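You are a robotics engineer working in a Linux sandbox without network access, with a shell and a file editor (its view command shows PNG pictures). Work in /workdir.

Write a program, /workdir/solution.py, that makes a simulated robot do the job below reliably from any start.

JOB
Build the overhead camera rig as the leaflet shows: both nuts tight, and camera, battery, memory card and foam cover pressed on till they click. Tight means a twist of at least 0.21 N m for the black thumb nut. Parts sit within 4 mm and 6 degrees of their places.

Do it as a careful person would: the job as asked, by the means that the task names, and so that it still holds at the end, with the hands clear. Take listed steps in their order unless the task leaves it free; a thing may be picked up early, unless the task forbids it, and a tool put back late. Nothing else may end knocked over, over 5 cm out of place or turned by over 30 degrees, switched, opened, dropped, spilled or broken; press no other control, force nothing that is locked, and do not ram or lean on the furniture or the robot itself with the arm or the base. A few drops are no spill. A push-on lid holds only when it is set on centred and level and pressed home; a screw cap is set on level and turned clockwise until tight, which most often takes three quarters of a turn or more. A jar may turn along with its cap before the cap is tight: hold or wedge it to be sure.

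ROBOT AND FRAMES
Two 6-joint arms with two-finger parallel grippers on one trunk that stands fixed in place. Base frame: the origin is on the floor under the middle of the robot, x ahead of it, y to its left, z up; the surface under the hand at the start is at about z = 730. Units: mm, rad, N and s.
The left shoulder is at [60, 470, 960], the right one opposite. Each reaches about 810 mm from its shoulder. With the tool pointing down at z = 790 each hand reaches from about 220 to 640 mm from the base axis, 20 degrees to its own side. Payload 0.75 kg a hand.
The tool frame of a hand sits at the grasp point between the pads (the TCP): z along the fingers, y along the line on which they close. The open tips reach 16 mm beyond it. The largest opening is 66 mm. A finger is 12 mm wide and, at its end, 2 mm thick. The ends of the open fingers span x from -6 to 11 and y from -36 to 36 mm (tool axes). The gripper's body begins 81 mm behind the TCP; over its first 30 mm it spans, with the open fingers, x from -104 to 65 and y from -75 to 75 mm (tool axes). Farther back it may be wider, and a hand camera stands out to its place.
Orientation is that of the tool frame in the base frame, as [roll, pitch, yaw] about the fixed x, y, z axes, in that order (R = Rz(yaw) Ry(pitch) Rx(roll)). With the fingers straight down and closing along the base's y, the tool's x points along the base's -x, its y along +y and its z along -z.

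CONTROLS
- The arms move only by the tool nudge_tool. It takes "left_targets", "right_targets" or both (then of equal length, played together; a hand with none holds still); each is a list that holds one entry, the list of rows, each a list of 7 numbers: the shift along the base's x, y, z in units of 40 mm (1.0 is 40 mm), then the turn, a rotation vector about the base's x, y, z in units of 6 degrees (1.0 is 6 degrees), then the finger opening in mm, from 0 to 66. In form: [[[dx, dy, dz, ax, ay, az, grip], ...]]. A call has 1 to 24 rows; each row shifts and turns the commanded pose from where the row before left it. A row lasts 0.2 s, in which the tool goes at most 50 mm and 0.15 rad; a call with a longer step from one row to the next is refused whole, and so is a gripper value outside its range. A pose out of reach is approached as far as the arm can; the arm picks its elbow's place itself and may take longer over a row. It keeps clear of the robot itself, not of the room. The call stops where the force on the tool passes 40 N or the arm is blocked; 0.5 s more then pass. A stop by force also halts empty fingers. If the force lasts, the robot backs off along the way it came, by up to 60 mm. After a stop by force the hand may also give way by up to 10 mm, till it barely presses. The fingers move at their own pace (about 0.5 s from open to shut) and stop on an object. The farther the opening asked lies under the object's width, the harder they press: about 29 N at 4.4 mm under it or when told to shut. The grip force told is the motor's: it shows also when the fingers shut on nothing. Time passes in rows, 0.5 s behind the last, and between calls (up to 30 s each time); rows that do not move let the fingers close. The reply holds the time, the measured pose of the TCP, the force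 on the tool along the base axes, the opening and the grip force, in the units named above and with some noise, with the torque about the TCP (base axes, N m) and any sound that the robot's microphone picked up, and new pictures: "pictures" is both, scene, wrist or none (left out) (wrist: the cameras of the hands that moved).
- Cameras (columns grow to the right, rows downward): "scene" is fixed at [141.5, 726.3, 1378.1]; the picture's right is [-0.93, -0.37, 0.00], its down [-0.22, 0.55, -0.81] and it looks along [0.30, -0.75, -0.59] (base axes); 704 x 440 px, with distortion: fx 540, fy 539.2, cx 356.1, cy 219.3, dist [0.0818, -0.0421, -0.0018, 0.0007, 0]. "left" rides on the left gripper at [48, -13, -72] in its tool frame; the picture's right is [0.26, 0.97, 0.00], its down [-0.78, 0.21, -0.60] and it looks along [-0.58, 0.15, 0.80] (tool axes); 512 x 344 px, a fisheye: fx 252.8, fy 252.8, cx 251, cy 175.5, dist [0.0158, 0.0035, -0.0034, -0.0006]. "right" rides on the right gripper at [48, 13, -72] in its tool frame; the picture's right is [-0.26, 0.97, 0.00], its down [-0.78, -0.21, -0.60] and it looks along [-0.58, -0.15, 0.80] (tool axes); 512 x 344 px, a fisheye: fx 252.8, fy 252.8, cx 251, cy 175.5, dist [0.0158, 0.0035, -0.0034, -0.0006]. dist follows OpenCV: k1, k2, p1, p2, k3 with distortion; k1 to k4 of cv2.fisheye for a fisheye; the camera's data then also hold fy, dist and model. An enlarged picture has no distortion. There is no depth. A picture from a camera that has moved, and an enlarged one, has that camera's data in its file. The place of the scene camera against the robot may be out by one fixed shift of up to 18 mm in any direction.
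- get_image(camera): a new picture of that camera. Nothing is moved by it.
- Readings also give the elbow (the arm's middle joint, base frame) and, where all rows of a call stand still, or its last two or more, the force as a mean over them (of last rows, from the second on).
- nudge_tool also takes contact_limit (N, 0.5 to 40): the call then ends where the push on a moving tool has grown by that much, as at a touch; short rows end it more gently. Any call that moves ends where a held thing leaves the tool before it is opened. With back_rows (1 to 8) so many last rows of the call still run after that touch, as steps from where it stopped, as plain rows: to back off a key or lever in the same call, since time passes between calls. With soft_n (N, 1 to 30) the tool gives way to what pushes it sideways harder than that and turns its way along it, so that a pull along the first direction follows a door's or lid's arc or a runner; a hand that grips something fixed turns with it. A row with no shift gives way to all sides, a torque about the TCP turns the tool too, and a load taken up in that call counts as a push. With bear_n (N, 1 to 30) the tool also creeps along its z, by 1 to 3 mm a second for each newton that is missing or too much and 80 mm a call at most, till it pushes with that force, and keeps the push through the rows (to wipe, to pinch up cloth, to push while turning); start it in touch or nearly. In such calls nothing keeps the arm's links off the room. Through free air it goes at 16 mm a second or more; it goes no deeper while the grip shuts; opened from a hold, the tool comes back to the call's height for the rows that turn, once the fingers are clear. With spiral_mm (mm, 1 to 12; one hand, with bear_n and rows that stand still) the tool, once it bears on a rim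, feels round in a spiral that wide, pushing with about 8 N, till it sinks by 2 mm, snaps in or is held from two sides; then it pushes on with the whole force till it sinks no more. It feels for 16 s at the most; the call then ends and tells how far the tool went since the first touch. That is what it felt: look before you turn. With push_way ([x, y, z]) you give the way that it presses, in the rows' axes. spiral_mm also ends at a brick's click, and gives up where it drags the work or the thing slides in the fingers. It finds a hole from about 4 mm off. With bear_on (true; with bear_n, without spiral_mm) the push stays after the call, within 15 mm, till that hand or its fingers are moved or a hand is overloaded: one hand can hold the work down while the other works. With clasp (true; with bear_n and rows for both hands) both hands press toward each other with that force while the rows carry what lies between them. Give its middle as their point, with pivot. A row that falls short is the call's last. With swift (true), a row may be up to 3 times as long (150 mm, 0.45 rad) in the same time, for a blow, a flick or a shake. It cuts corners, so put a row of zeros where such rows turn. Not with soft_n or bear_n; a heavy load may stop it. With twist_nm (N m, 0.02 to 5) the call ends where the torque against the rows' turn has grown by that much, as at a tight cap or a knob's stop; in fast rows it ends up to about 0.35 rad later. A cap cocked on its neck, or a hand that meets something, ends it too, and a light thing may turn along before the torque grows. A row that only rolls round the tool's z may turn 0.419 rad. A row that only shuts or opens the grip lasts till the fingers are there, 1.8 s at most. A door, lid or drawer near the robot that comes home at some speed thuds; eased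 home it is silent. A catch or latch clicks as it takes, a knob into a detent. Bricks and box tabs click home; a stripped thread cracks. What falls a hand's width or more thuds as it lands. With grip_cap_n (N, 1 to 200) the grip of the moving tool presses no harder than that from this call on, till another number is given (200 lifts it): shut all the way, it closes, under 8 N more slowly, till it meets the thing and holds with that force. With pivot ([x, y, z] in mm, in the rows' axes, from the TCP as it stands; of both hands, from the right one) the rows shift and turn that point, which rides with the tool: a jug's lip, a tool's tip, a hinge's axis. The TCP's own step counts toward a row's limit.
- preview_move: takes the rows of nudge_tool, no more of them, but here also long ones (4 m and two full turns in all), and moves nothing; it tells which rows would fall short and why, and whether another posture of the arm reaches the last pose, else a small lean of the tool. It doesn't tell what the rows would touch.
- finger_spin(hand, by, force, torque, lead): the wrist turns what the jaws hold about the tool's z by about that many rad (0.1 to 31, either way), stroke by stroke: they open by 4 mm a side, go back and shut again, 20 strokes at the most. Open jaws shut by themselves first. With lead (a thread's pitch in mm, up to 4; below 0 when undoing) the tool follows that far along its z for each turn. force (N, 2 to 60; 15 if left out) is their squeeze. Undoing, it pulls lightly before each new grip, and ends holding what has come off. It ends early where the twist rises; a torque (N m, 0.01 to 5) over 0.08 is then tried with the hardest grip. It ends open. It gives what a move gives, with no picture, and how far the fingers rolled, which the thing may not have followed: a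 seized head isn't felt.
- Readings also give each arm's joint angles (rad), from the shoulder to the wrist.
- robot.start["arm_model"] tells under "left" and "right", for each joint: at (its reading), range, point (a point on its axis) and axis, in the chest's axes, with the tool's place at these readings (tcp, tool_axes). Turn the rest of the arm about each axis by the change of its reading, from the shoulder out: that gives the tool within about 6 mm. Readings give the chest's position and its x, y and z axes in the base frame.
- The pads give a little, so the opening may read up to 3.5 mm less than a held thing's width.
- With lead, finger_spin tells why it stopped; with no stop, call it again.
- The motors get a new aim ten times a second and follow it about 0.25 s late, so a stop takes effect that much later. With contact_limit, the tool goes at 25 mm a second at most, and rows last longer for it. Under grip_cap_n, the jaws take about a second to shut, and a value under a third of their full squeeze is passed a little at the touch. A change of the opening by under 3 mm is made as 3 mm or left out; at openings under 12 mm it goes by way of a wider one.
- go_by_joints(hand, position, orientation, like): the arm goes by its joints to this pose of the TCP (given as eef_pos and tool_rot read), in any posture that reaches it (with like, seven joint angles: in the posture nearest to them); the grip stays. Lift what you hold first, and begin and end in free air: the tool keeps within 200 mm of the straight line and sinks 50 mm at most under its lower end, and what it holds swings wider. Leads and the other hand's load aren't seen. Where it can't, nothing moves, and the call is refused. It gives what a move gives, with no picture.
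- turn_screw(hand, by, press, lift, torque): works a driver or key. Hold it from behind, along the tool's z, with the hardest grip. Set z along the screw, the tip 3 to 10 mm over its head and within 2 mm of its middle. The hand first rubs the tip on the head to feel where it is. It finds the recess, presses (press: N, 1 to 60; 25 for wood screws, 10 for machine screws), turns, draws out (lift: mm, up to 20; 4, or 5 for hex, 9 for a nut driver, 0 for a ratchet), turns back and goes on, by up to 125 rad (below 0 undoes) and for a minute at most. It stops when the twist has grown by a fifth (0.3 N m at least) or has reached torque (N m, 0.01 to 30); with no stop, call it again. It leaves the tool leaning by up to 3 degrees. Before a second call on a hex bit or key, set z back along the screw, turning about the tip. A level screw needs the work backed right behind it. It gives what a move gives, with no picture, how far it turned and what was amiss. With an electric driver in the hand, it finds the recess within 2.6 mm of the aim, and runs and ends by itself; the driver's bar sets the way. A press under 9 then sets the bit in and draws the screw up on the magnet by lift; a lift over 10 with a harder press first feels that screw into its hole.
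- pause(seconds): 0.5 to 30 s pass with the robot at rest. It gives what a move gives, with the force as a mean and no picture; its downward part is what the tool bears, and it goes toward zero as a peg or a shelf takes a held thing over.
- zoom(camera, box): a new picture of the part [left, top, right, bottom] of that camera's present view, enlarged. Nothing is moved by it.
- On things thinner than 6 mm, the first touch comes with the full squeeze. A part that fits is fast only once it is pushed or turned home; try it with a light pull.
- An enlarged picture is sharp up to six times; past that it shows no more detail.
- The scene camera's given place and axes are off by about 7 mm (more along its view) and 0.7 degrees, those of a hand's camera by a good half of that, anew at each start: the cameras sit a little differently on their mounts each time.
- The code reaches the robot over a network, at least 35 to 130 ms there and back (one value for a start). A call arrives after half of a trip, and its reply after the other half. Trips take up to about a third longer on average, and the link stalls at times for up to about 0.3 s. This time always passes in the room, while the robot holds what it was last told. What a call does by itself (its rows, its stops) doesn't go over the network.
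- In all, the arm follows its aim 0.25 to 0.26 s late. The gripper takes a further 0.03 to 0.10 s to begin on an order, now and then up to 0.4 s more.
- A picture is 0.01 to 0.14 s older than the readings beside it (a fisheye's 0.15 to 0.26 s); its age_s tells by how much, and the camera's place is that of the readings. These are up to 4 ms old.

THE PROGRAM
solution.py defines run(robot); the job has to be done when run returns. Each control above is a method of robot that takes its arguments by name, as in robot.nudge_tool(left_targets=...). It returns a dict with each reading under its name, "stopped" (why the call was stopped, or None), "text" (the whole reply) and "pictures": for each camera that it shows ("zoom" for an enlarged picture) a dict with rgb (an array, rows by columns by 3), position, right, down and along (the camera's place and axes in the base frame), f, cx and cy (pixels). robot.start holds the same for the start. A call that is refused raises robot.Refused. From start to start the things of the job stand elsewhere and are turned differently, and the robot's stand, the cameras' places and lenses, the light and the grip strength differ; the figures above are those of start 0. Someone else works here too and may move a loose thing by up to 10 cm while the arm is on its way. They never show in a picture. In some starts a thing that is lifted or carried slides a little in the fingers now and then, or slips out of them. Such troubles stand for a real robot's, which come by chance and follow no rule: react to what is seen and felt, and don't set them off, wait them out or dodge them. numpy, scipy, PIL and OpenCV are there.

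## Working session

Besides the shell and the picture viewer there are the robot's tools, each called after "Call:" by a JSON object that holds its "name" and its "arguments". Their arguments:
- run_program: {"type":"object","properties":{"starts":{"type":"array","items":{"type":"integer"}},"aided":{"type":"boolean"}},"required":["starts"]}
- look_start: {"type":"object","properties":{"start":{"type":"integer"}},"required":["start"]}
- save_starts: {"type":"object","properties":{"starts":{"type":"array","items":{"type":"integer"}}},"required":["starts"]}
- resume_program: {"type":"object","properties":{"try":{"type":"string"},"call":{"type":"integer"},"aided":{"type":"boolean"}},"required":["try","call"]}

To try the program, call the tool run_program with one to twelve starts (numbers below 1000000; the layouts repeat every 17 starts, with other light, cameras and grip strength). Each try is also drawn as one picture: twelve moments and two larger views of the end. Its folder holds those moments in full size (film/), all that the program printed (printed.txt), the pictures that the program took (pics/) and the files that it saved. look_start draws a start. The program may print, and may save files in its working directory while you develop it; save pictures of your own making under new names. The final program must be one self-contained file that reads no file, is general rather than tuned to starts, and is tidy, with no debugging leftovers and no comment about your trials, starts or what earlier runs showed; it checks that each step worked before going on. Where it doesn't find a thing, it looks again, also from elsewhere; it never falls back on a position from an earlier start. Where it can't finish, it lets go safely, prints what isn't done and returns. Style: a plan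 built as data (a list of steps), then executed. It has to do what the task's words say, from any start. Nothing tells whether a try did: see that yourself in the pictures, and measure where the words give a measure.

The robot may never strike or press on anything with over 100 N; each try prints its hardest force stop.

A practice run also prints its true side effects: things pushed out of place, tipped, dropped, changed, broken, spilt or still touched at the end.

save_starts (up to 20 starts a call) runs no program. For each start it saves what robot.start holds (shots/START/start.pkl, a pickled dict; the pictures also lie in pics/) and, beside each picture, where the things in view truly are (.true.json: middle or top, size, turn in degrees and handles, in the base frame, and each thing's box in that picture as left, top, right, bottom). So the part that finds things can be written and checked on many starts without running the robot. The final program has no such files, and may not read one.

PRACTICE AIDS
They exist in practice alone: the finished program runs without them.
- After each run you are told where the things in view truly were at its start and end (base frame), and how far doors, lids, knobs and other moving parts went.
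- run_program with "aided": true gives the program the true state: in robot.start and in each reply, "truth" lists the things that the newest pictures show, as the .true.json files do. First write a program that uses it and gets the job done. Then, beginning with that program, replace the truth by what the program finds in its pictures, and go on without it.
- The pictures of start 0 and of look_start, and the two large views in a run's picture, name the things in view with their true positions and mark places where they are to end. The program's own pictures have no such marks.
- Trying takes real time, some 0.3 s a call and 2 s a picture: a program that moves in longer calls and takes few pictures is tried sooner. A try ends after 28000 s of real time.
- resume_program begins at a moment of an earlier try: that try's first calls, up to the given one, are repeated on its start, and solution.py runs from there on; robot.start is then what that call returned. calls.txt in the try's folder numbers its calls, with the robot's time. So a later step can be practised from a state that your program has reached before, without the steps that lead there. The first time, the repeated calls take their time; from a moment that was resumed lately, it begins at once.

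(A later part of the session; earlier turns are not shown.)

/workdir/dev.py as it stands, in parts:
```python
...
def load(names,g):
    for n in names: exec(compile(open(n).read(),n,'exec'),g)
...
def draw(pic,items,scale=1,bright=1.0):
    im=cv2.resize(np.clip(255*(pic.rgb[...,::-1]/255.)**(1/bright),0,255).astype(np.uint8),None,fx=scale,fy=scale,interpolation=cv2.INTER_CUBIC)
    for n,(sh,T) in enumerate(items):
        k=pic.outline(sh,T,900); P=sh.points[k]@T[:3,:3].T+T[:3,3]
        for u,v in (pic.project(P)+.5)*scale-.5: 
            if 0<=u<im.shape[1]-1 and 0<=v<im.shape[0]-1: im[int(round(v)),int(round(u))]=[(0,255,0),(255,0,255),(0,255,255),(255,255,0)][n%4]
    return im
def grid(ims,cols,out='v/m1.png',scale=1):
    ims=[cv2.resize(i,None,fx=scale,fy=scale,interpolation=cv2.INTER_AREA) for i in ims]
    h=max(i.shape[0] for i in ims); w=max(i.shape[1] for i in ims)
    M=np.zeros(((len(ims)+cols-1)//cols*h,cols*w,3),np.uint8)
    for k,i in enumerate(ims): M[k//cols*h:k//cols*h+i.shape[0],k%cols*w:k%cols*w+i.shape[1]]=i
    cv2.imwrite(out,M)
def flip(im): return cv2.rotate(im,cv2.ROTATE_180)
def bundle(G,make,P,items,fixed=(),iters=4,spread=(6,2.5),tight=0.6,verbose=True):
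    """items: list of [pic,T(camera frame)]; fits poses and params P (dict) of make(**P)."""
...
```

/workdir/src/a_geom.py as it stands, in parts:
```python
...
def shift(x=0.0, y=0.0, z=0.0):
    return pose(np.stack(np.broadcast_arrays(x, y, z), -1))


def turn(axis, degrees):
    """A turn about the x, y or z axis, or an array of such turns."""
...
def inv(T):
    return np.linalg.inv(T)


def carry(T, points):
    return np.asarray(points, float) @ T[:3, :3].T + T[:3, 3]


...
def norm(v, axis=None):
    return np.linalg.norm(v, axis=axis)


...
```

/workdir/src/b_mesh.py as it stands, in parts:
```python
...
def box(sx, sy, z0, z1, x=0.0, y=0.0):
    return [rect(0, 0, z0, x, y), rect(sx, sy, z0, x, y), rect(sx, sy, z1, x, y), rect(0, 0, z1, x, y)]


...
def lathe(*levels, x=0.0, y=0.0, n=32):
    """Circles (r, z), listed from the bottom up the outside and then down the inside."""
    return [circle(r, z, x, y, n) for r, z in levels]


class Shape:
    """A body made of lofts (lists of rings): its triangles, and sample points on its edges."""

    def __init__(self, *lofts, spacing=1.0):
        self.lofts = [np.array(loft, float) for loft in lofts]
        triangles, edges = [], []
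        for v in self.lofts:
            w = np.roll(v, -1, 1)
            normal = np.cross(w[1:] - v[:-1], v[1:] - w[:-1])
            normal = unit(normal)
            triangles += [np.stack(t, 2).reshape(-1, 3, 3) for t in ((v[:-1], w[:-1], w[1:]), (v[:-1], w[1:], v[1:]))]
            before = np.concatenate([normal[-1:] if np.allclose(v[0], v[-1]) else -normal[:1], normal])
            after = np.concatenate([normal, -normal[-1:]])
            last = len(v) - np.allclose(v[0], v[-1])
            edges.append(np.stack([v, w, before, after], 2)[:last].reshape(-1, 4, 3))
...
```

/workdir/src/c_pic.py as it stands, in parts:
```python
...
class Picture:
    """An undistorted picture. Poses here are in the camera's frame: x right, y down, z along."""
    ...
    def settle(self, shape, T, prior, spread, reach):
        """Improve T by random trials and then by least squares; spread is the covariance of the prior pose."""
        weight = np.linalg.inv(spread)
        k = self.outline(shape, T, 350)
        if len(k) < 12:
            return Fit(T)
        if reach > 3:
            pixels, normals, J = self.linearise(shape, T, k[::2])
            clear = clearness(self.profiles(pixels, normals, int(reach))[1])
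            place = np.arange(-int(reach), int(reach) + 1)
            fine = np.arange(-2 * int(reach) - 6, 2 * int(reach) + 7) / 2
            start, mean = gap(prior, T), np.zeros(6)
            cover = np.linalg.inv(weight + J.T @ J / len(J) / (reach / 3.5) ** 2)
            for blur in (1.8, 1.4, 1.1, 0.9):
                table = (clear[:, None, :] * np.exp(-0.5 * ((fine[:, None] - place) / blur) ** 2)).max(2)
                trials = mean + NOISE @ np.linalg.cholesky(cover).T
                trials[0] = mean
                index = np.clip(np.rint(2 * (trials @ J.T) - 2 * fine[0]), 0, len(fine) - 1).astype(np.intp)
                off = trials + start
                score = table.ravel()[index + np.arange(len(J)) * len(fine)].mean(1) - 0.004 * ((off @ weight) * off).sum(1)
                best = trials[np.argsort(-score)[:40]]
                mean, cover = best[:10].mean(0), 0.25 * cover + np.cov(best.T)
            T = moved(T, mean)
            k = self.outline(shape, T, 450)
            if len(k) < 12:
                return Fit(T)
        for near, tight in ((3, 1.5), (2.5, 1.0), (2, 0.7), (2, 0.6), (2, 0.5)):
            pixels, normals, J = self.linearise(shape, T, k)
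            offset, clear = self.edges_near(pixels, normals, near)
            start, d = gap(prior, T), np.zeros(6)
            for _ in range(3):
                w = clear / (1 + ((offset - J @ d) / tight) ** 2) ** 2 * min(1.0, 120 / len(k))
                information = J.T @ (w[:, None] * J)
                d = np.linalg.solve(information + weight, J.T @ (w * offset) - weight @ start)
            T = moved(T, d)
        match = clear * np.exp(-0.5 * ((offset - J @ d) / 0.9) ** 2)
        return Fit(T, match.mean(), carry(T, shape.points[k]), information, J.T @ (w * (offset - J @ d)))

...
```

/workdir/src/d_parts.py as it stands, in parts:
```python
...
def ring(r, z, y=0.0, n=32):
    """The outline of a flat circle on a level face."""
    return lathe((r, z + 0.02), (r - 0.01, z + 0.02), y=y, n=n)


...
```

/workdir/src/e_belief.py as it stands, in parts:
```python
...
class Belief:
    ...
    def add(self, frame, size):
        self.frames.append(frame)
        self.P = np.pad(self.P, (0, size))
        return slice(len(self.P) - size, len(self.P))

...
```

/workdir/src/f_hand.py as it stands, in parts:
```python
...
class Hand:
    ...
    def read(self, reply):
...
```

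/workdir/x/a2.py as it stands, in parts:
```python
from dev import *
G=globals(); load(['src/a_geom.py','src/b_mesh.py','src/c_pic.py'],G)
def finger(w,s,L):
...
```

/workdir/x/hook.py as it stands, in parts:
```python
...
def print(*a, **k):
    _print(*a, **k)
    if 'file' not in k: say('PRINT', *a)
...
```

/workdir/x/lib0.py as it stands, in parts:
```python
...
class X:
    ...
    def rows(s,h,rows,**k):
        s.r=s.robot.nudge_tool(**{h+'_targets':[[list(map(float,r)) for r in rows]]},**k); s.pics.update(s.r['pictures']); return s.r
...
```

View /workdir/v/m1.png

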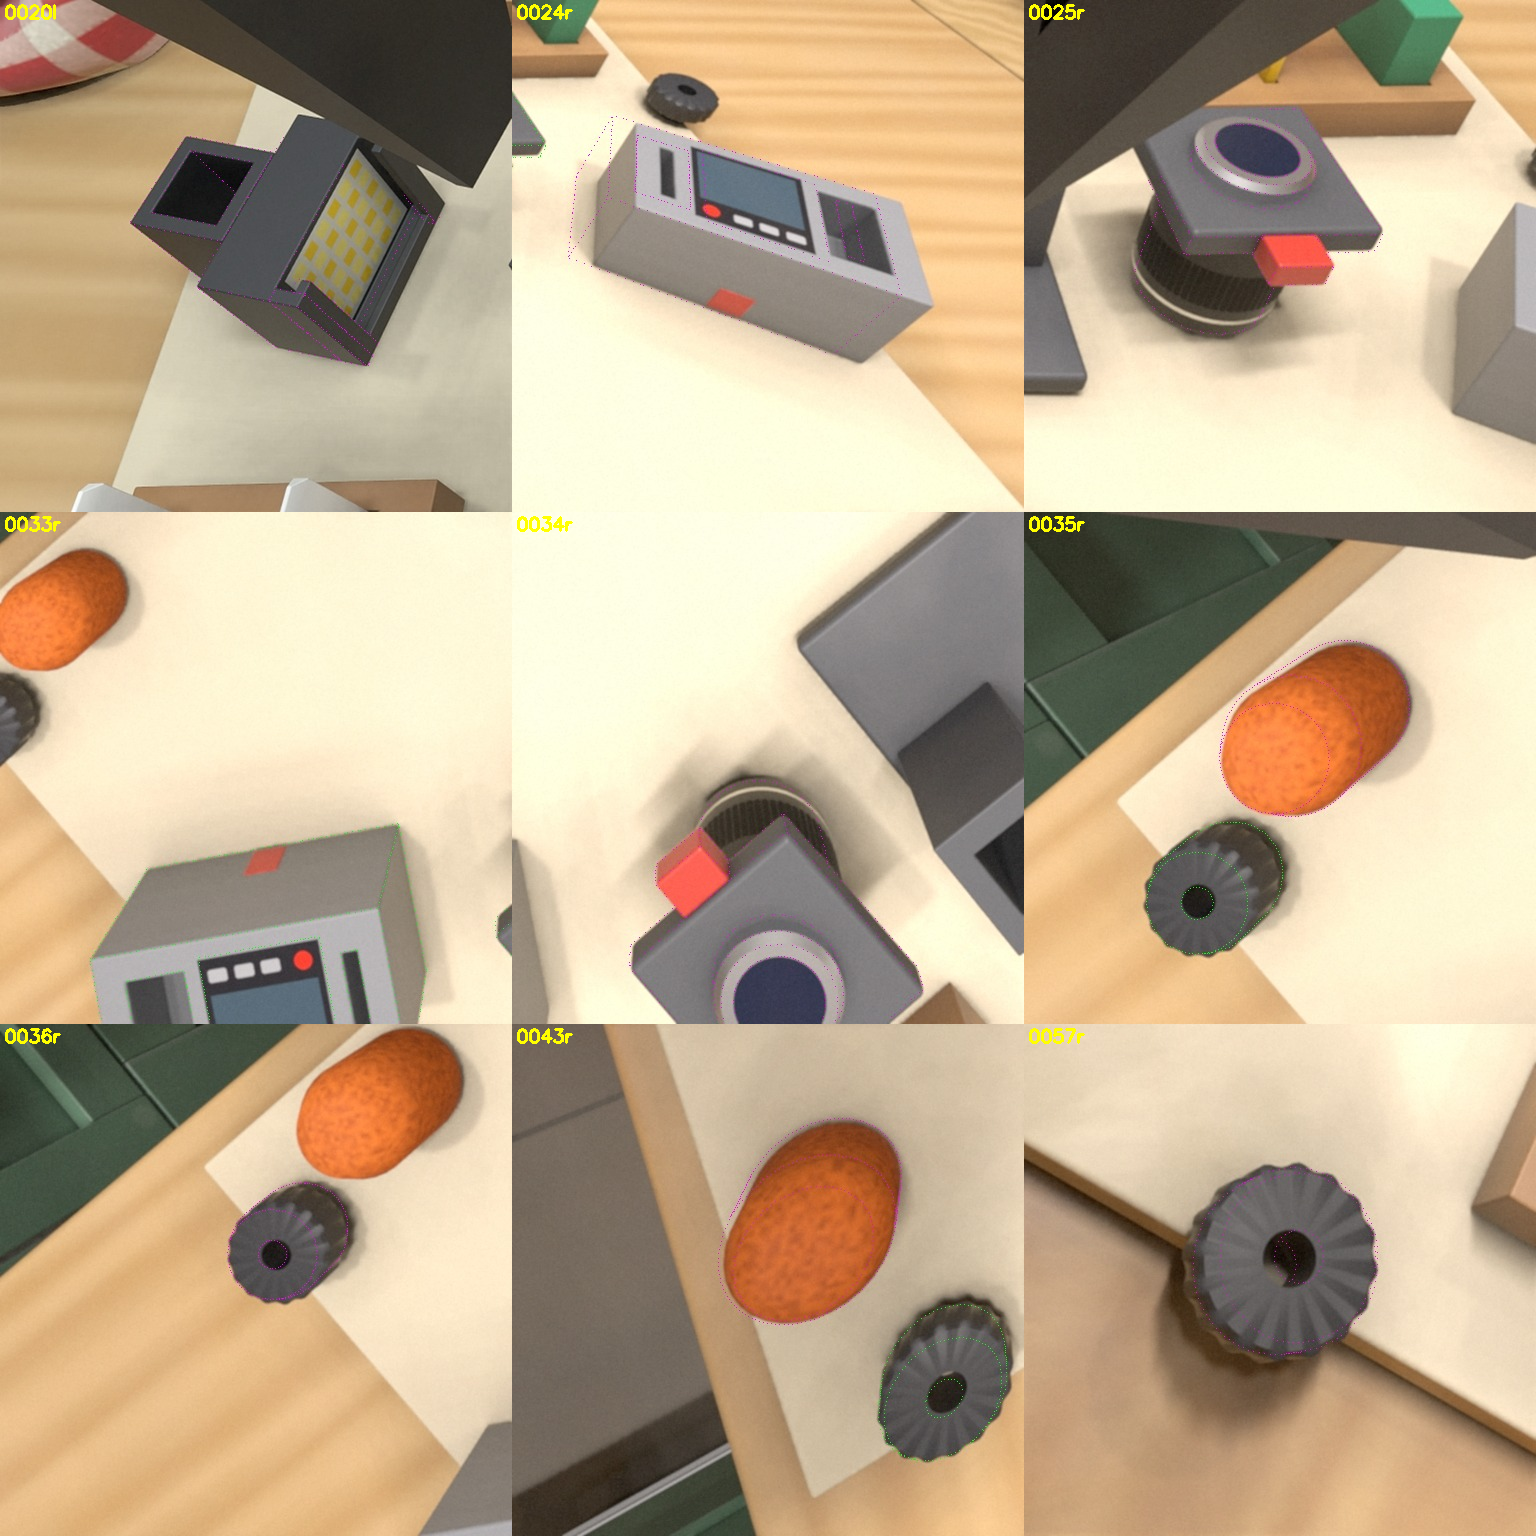

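```bash
cd /workdir && python3 - <<'EOF'
p='src/b_mesh.py'; s=open(p).read()
s=s.replace('''and sample points on its edges."""

    def __init__(self, *lofts, spacing=1.0):
        self.lofts = [np.array(loft, float) for loft in lofts]
''','''and sample points on its edges.
    The true outline may stray from it by about rough mm."""

    def __init__(self, *lofts, spacing=1.0, rough=0.2):
        self.lofts, self.rough = [np.array(loft, float) for loft in lofts], rough
''')
open(p,'w').write(s)
p='src/c_pic.py'; s=open(p).read()
s=s.replace('''        if reach > 3:
            pixels''','''        slack = max(1.0, shape.rough * self.f / carry(T, shape.points[k])[:, 2].mean() / 0.9)
        if reach > 3:
            pixels''')
s=s.replace("for blur in (1.8, 1.4, 1.1, 0.9):","for blur in np.maximum((1.8, 1.4, 1.1, 0.9), 0.9 * slack):")
s=s.replace("for near, tight in ((3, 1.5), (2.5, 1.0), (2, 0.7), (2, 0.6), (2, 0.5)):","for near, tight in slack * np.array([(3, 1.5), (2.5, 1.0), (2, 0.7), (2, 0.6), (2, 0.5)]):")
s=s.replace("** 2) ** 2 * min(1.0, 120 / len(k))","** 2) ** 2 * min(1.0, 120 / len(k)) / slack ** 2")
s=s.replace("((offset - J @ d) / 0.9) ** 2)","((offset - J @ d) / 0.9 / slack) ** 2)")
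open(p,'w').write(s)
EOF
cat > x/items.py <<'EOF'
from dev import *
from PIL import Image
G=globals(); load(sorted(glob.glob('src/*.py')), G)
def rundir(n): return glob.glob('runs/%03d_*'%n)[0] if isinstance(n,int) else 'runs/'+n
def picture(run, call):
    f='%s/pics/%03d_zoom'%(rundir(run),call); d=json.load(open(f+'.json')); d['rgb']=np.array(Image.open(f+'.png').convert('RGB')); return Picture(d)
def views(run): return {r[0]: r[3] for r in pickle.load(open(rundir(run)+'/rows.pkl','rb')) if r[1]=='view'}
def items(run, calls, ref, Tref, T):
    V=views(run); return [[picture(run,c), V[c][ref]@inv(Tref)@T] for c in calls]
def show(S, its, cols=3, scale=1): grid([flip(draw(i[0],[(S,i[1])],bright=1.2)) for i in its],cols,scale=scale)
EOF
grep "judge \(lens\|foam cover\|nut\) close" runs/024_start0/log.txt | awk '{printf "%s %s; ", $2,$4}'
cat > x/m1.py <<'EOF'
from x.items import *
B=shift(359.8,-23.5,756)@turn('z',1.4)
import re
log=open('runs/024_start0/log.txt').read()
def calls(name,near):
    out=[]
    for m in re.finditer(r'#(\d+)\s+judge %s close.*\[(.*)\]'%name,log):
        p=np.array(m[2].split(),float)
        if norm(p[:2]-near)<12: out.append(int(m[1]))
    return out
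def foam(r,h,c,d,rb,rt):
    a=np.radians(np.arange(0,91,18))
    return Shape(lathe((0,0),*[(r-rb+rb*np.sin(t),d-d*np.cos(t)) for t in a],*[(r-rt+rt*np.cos(t),h-c+c*np.sin(t)) for t in a],(0,h)),rough=.4)
its=items(24,calls('foam cover',(295,-349)),'bridge1',B,shift(295,-349,742))
P=bundle(G,foam,dict(r=16.3,h=39,c=8,d=5,rb=5,rt=8),its,iters=8,spread=(3,1.5),fixed=('r',))
show(foam(**P),its[:6],3,.7)
EOF
./py x/m1.py
```

```text
#25 lens; #34 lens; #35 foam; #36 nut; #42 lens; #43 foam; #52 lens; #53 foam; #57 nut; #60 lens; #61 nut; #66 lens; #67 foam; #78 nut; #81 lens; #82 foam; #83 nut; #89 nut; #95 lens; #99 lens; #100 nut; #103 nut; #112 foam; #119 foam; #120 nut; #125 lens; #126 nut; #129 lens; #130 nut; Traceback (most recent call last):
  File "/workdir/x/m1.py", line 14, in <module>
    its=items(24,calls('foam cover',(295,-349)),'bridge1',B,shift(295,-349,742))
  File "/workdir/x/items.py", line 9, in items
    V=views(run); return [[picture(run,c), V[c][ref]@inv(Tref)@T] for c in calls]
                           ~~~~~~~^^^^^^^
  File "/workdir/x/items.py", line 6, in picture
    f='%s/pics/%03d_zoom'%(rundir(run),call); d=json.load(open(f+'.json')); d['rgb']=np.array(Image.open(f+'.png').convert('RGB')); return Picture(d)
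                                                          ~~~~^^^^^^^^^^^
FileNotFoundError: [Errno 2] No such file or directory: 'runs/024_start0/pics/053_zoom.json'
```

View /workdir/v/m1.png

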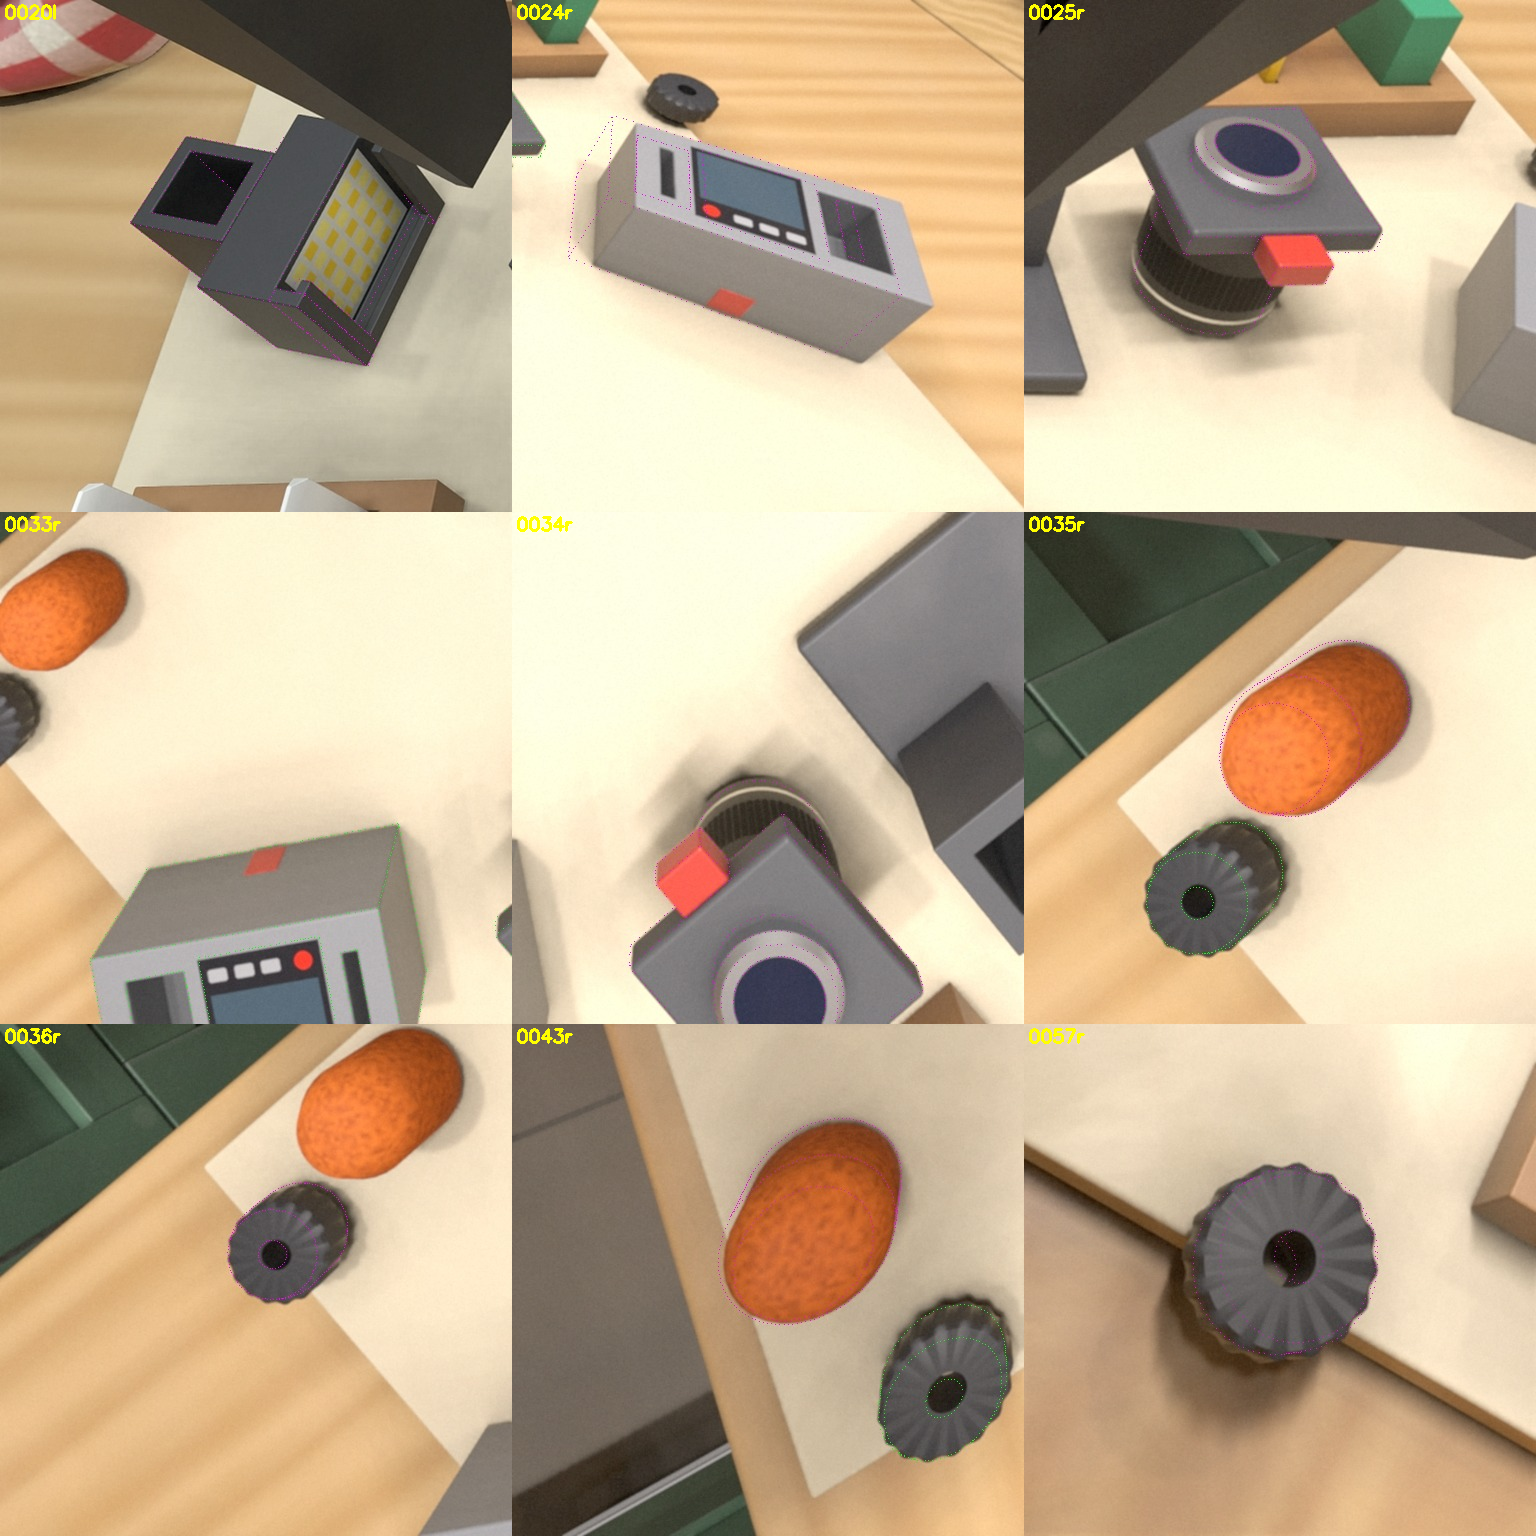

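```bash
cd /workdir && ls runs/024_start0/pics | grep png | tr '\n' ' ' | cut -c1-300; ls runs/024_start0/pics | grep -c zoom.png; grep -c zoom runs/024_start0/calls.txt; ls runs/024_start0/pics | tail -2; head -12 runs/024_start0/calls.txt
```

```text
000_left.png 000_right.png 000_scene.png 002_zoom.png 004_zoom.png 008_zoom.png 009_zoom.png 010_zoom.png 013_zoom.png 016_zoom.png 019_zoom.png 021_zoom.png 022_zoom.png 024_zoom.png 025_zoom.png 028_zoom.png 029_zoom.png 030_zoom.png 031_zoom.png 034_zoom.png 035_zoom.png 036_zoom.png 039_zoom.png
90
90
159_zoom.json
159_zoom.png
1 1.4 s nudge_tool
2 1.6 s zoom
3 3.0 s nudge_tool
4 3.1 s zoom
5 3.9 s go_by_joints
6 5.7 s nudge_tool
7 5.7 s zoom
8 6.5 s zoom
9 7.2 s zoom
10 8.0 s go_by_joints
11 9.8 s nudge_tool
12 9.8 s zoom
```

```bash
cd /workdir && python3 - <<'EOF'
p='x/items.py'; s=open(p).read()
s=s.replace("""    f='%s/pics/%03d_zoom'%(rundir(run),call);""","""    k=sorted(views(run)).index(call); f=sorted(glob.glob(rundir(run)+'/pics/*_zoom.png'),key=lambda n:int(n.split('/')[-1].split('_')[0]))[k][:-4];""")
s=s.replace("def views(run)","import functools\n@functools.cache\ndef views(run)")
open(p,'w').write(s)
EOF
./py x/m1.py
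```

```text
h=34.63, c=5.79, d=4.23, rb=2.20, rt=5.13 | scores [0.92 0.96 0.92 0.93 0.95 0.94 0.65]
```

View /workdir/v/m1.png

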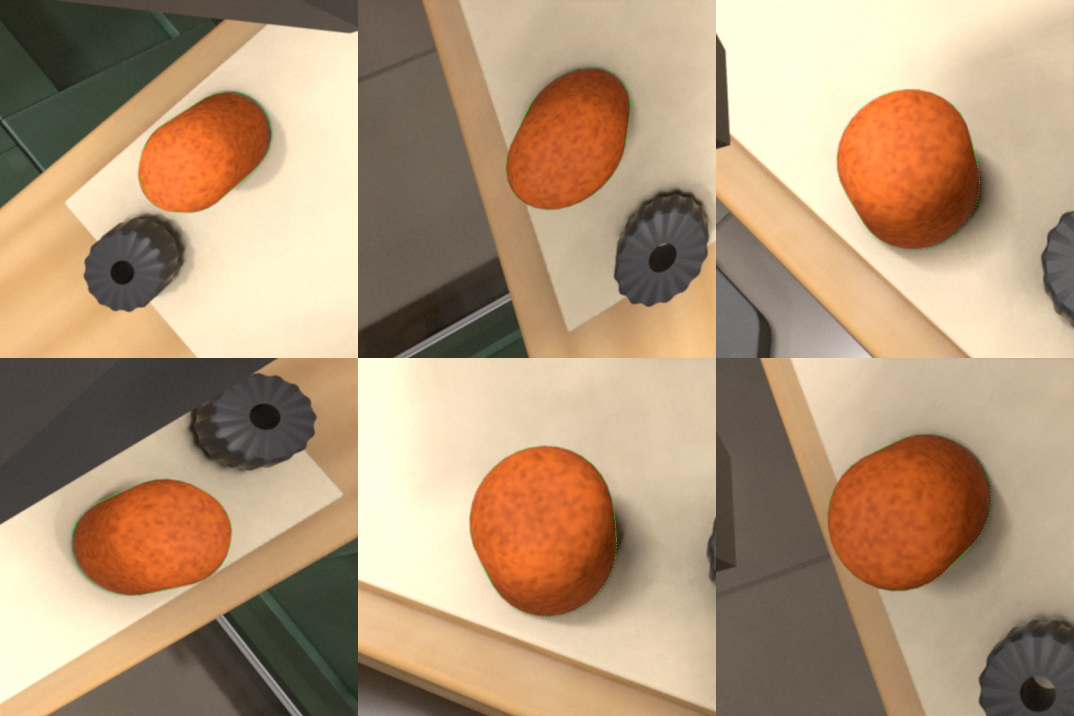

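```bash
cd /workdir && ./py - <<'EOF'
import json,glob,collections
S=collections.defaultdict(set)
for f in glob.glob('shots/*/**/*.true.json',recursive=True)+glob.glob('pics/*.true.json'):
    d=json.load(open(f)); d=d if isinstance(d,list) else d.get('things',d)
    for t in d: S[t.get('name')].add(tuple(t.get('size',())))
for k,v in S.items(): print(k,sorted(v)[:4])
EOF
cat >> x/items.py <<'EOF'
def scale(run,its,calls,ref,Tref,point=(0,0,0)):
    V=views(run); A=[];b=[]
    for it,c in zip(its,calls):
        if it[2]<.5: continue
        C=Tref@inv(V[c][ref]); ray=C[:3,:3]@carry(it[1],point)
        A.append(np.c_[np.eye(3),-ray]); b.append(C[:3,3])
    x,res=np.linalg.lstsq(np.concatenate(A),np.concatenate(b),rcond=None)[:2]; print('point',x[:3],'scale %.3f'%x[3],'rms',np.sqrt(res/len(A)))
EOF
cat > x/m1.py <<'EOF'
from x.items import *
B=shift(359.8,-23.5,756)@turn('z',1.4)
import re
log=open('runs/024_start0/log.txt').read()
def calls(name,near):
    out=[]
    for m in re.finditer(r'#(\d+)\s+judge %s close.*\[(.*)\]'%name,log):
        p=np.array(m[2].split(),float)
        if norm(p[:2]-near)<12: out.append(int(m[1]))
    return out
def foam(r,h,c,d,rb,rt):
    a=np.radians(np.arange(0,91,18))
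    return Shape(lathe((0,0),*[(r-rb+rb*np.sin(t),d-d*np.cos(t)) for t in a],*[(r-rt+rt*np.cos(t),h-c+c*np.sin(t)) for t in a],(0,h)),rough=.4)
C=calls('foam cover',(295,-349)); its=items(24,C,'bridge1',B,shift(295,-349,742))
P=bundle(G,foam,dict(r=16.3,h=35,c=6,d=4,rb=3,rt=5),its,iters=8,spread=(3,1.5),fixed=('r',)); scale(24,its,C,'bridge1',B,(0,0,17))
def nut(r,rt,c,hole,h,rb):
    return Shape(lathe((hole,0),(rb,0),(r,c),(r,h-c),(rt,h),(hole,h),(hole,0)),rough=.55)
C=calls('nut',(309,-400)); its=items(24,C,'bridge1',B,shift(308,-401,742))
C2=calls('nut',(533,-407)); its2=items(24,C2,'bridge1',B,shift(532,-407,742))
P=bundle(G,nut,dict(r=14.6,rt=14,c=2,hole=4.2,h=16,rb=14),its+its2,iters=8,spread=(3,1.5),fixed=('h',)); scale(24,its,C,'bridge1',B,(0,0,8)); scale(24,its2,C2,'bridge1',B,(0,0,8))
ims=[flip(draw(i[0],[(nut(**P),i[1])],bright=1.3))[80:-80,80:-80] for i in (its+its2)[:4]]
def lens(w,cut,z0,z1,bv,tx,tw,tz0,tz1,r,rb,zb,rr,zr,rt,h,rg):
    def octa(w,c,z): return np.array([(a*(w/2-c*e),b*(w/2-c*(1-e)),z) for a,b,es in ((1,1,(0,1)),(-1,1,(1,0)),(-1,-1,(0,1)),(1,-1,(1,0))) for e in es])
    return Shape([octa(0,0,z0),octa(w,cut,z0),octa(w,cut,z1),octa(0,0,z1)], lathe((0,0),(rb,0),(r,zb),(r,z0)), box(2*(tx-25),tw,tz0,tz1,x=-25),
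          lathe((rr,z1),(rr,zr),(rt,h),(0,h)), ring(rg,h),rough=.35)
C=calls('lens',(480,-255)); its=items(24,C,'bridge1',B,shift(479.5,-255.5,742)@turn('z',1))
P=bundle(G,lens,dict(w=55.6,cut=1,z0=46.4,z1=53.6,bv=1,tx=39.7,tw=15.8,tz0=46.4,tz1=53.8,r=20.3,rb=19.5,zb=1.5,rr=16.8,zr=59.8,rt=15,h=62,rg=11.85),its,iters=8,spread=(3,1.5),fixed=('h','bv')); scale(24,its,C,'bridge1',B,(0,0,50))
ims+=[flip(draw(i[0],[(lens(**P),i[1])],bright=1.3))[80:-80,80:-80] for i in its[:8]]
grid(ims,4)
EOF
./py x/m1.py
```

```text
rig foot [(344.0, 124.0, 55.0)]
rig post [(20.0, 20.0, 214.0)]
spacer sleeve [(30.0, 30.0, 36.0)]
light panel [(62.0, 58.0, 50.0)]
diffuser [(4.0, 48.0, 64.0)]
camera bridge [(336.0, 72.0, 26.0)]
camera lens [(56.0, 68.0, 62.0)]
microphone [(18.0, 18.0, 76.0)]
black thumb nut [(30.0, 30.0, 16.0)]
film camera [(96.0, 56.0, 42.0)]
camera battery [(18.0, 36.0, 42.0)]
memory card [(4.0, 30.0, 38.0)]
h=34.31, c=6.17, d=3.83, rb=0.91, rt=5.51 | scores [0.92 0.96 0.93 0.93 0.94 0.94 0.72]
point [ 294.87 -349.1   758.98] scale 1.012 rms [0.82]
r=14.47, rt=13.32, c=4.43, hole=4.27, rb=13.06 | scores [0.75 0.8 ]
point [ 312.9  -603.4   504.78] scale 1.813 rms []
point [ 669.22 -267.17   78.8 ] scale 3.606 rms []
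w=55.30, cut=0.74, z0=46.60, z1=55.15, tx=39.62, tw=15.53, tz0=46.07, tz1=54.40, r=20.14, rb=18.16, zb=3.67, rr=16.86, zr=59.69, rt=15.15, rg=11.95 | scores [0.72 0.75 0.86 0.75 0.68 0.81 0.77 0.82 0.74 0.67 0.88]
point [ 485.53 -255.41  793.01] scale 1.003 rms [0.67]
```

```bash
cd /workdir && ls && wc -l src/*.py && cat opt.json && cat build.py
```

```text
build.py
dev.py
montage.py
opt.json
pics
py
runs
shots
solution.py
src
start0
v
x
zm.py
   86 src/a_geom.py
  121 src/b_mesh.py
  214 src/c_pic.py
  131 src/d_parts.py
  109 src/e_belief.py
  233 src/f_hand.py
   97 src/g_cell.py
   79 src/h_look.py
  136 src/i_route.py
  176 src/j_find.py
  167 src/k_plan.py
  126 src/m_skill.py
  267 src/n_fit.py
   23 src/y_steps.py
   19 src/z_run.py
 1984 total
{"until": 6}
"""./py build.py [extra files...]: solution.py = src/*.py + extras"""
import glob,sys
open('solution.py','w').write(''.join(open(f).read() for f in sorted(glob.glob('src/*.py')))+''.join('\n\n'+open(f).read() for f in sys.argv[1:]))
compile(open('solution.py').read(),'solution.py','exec')
```

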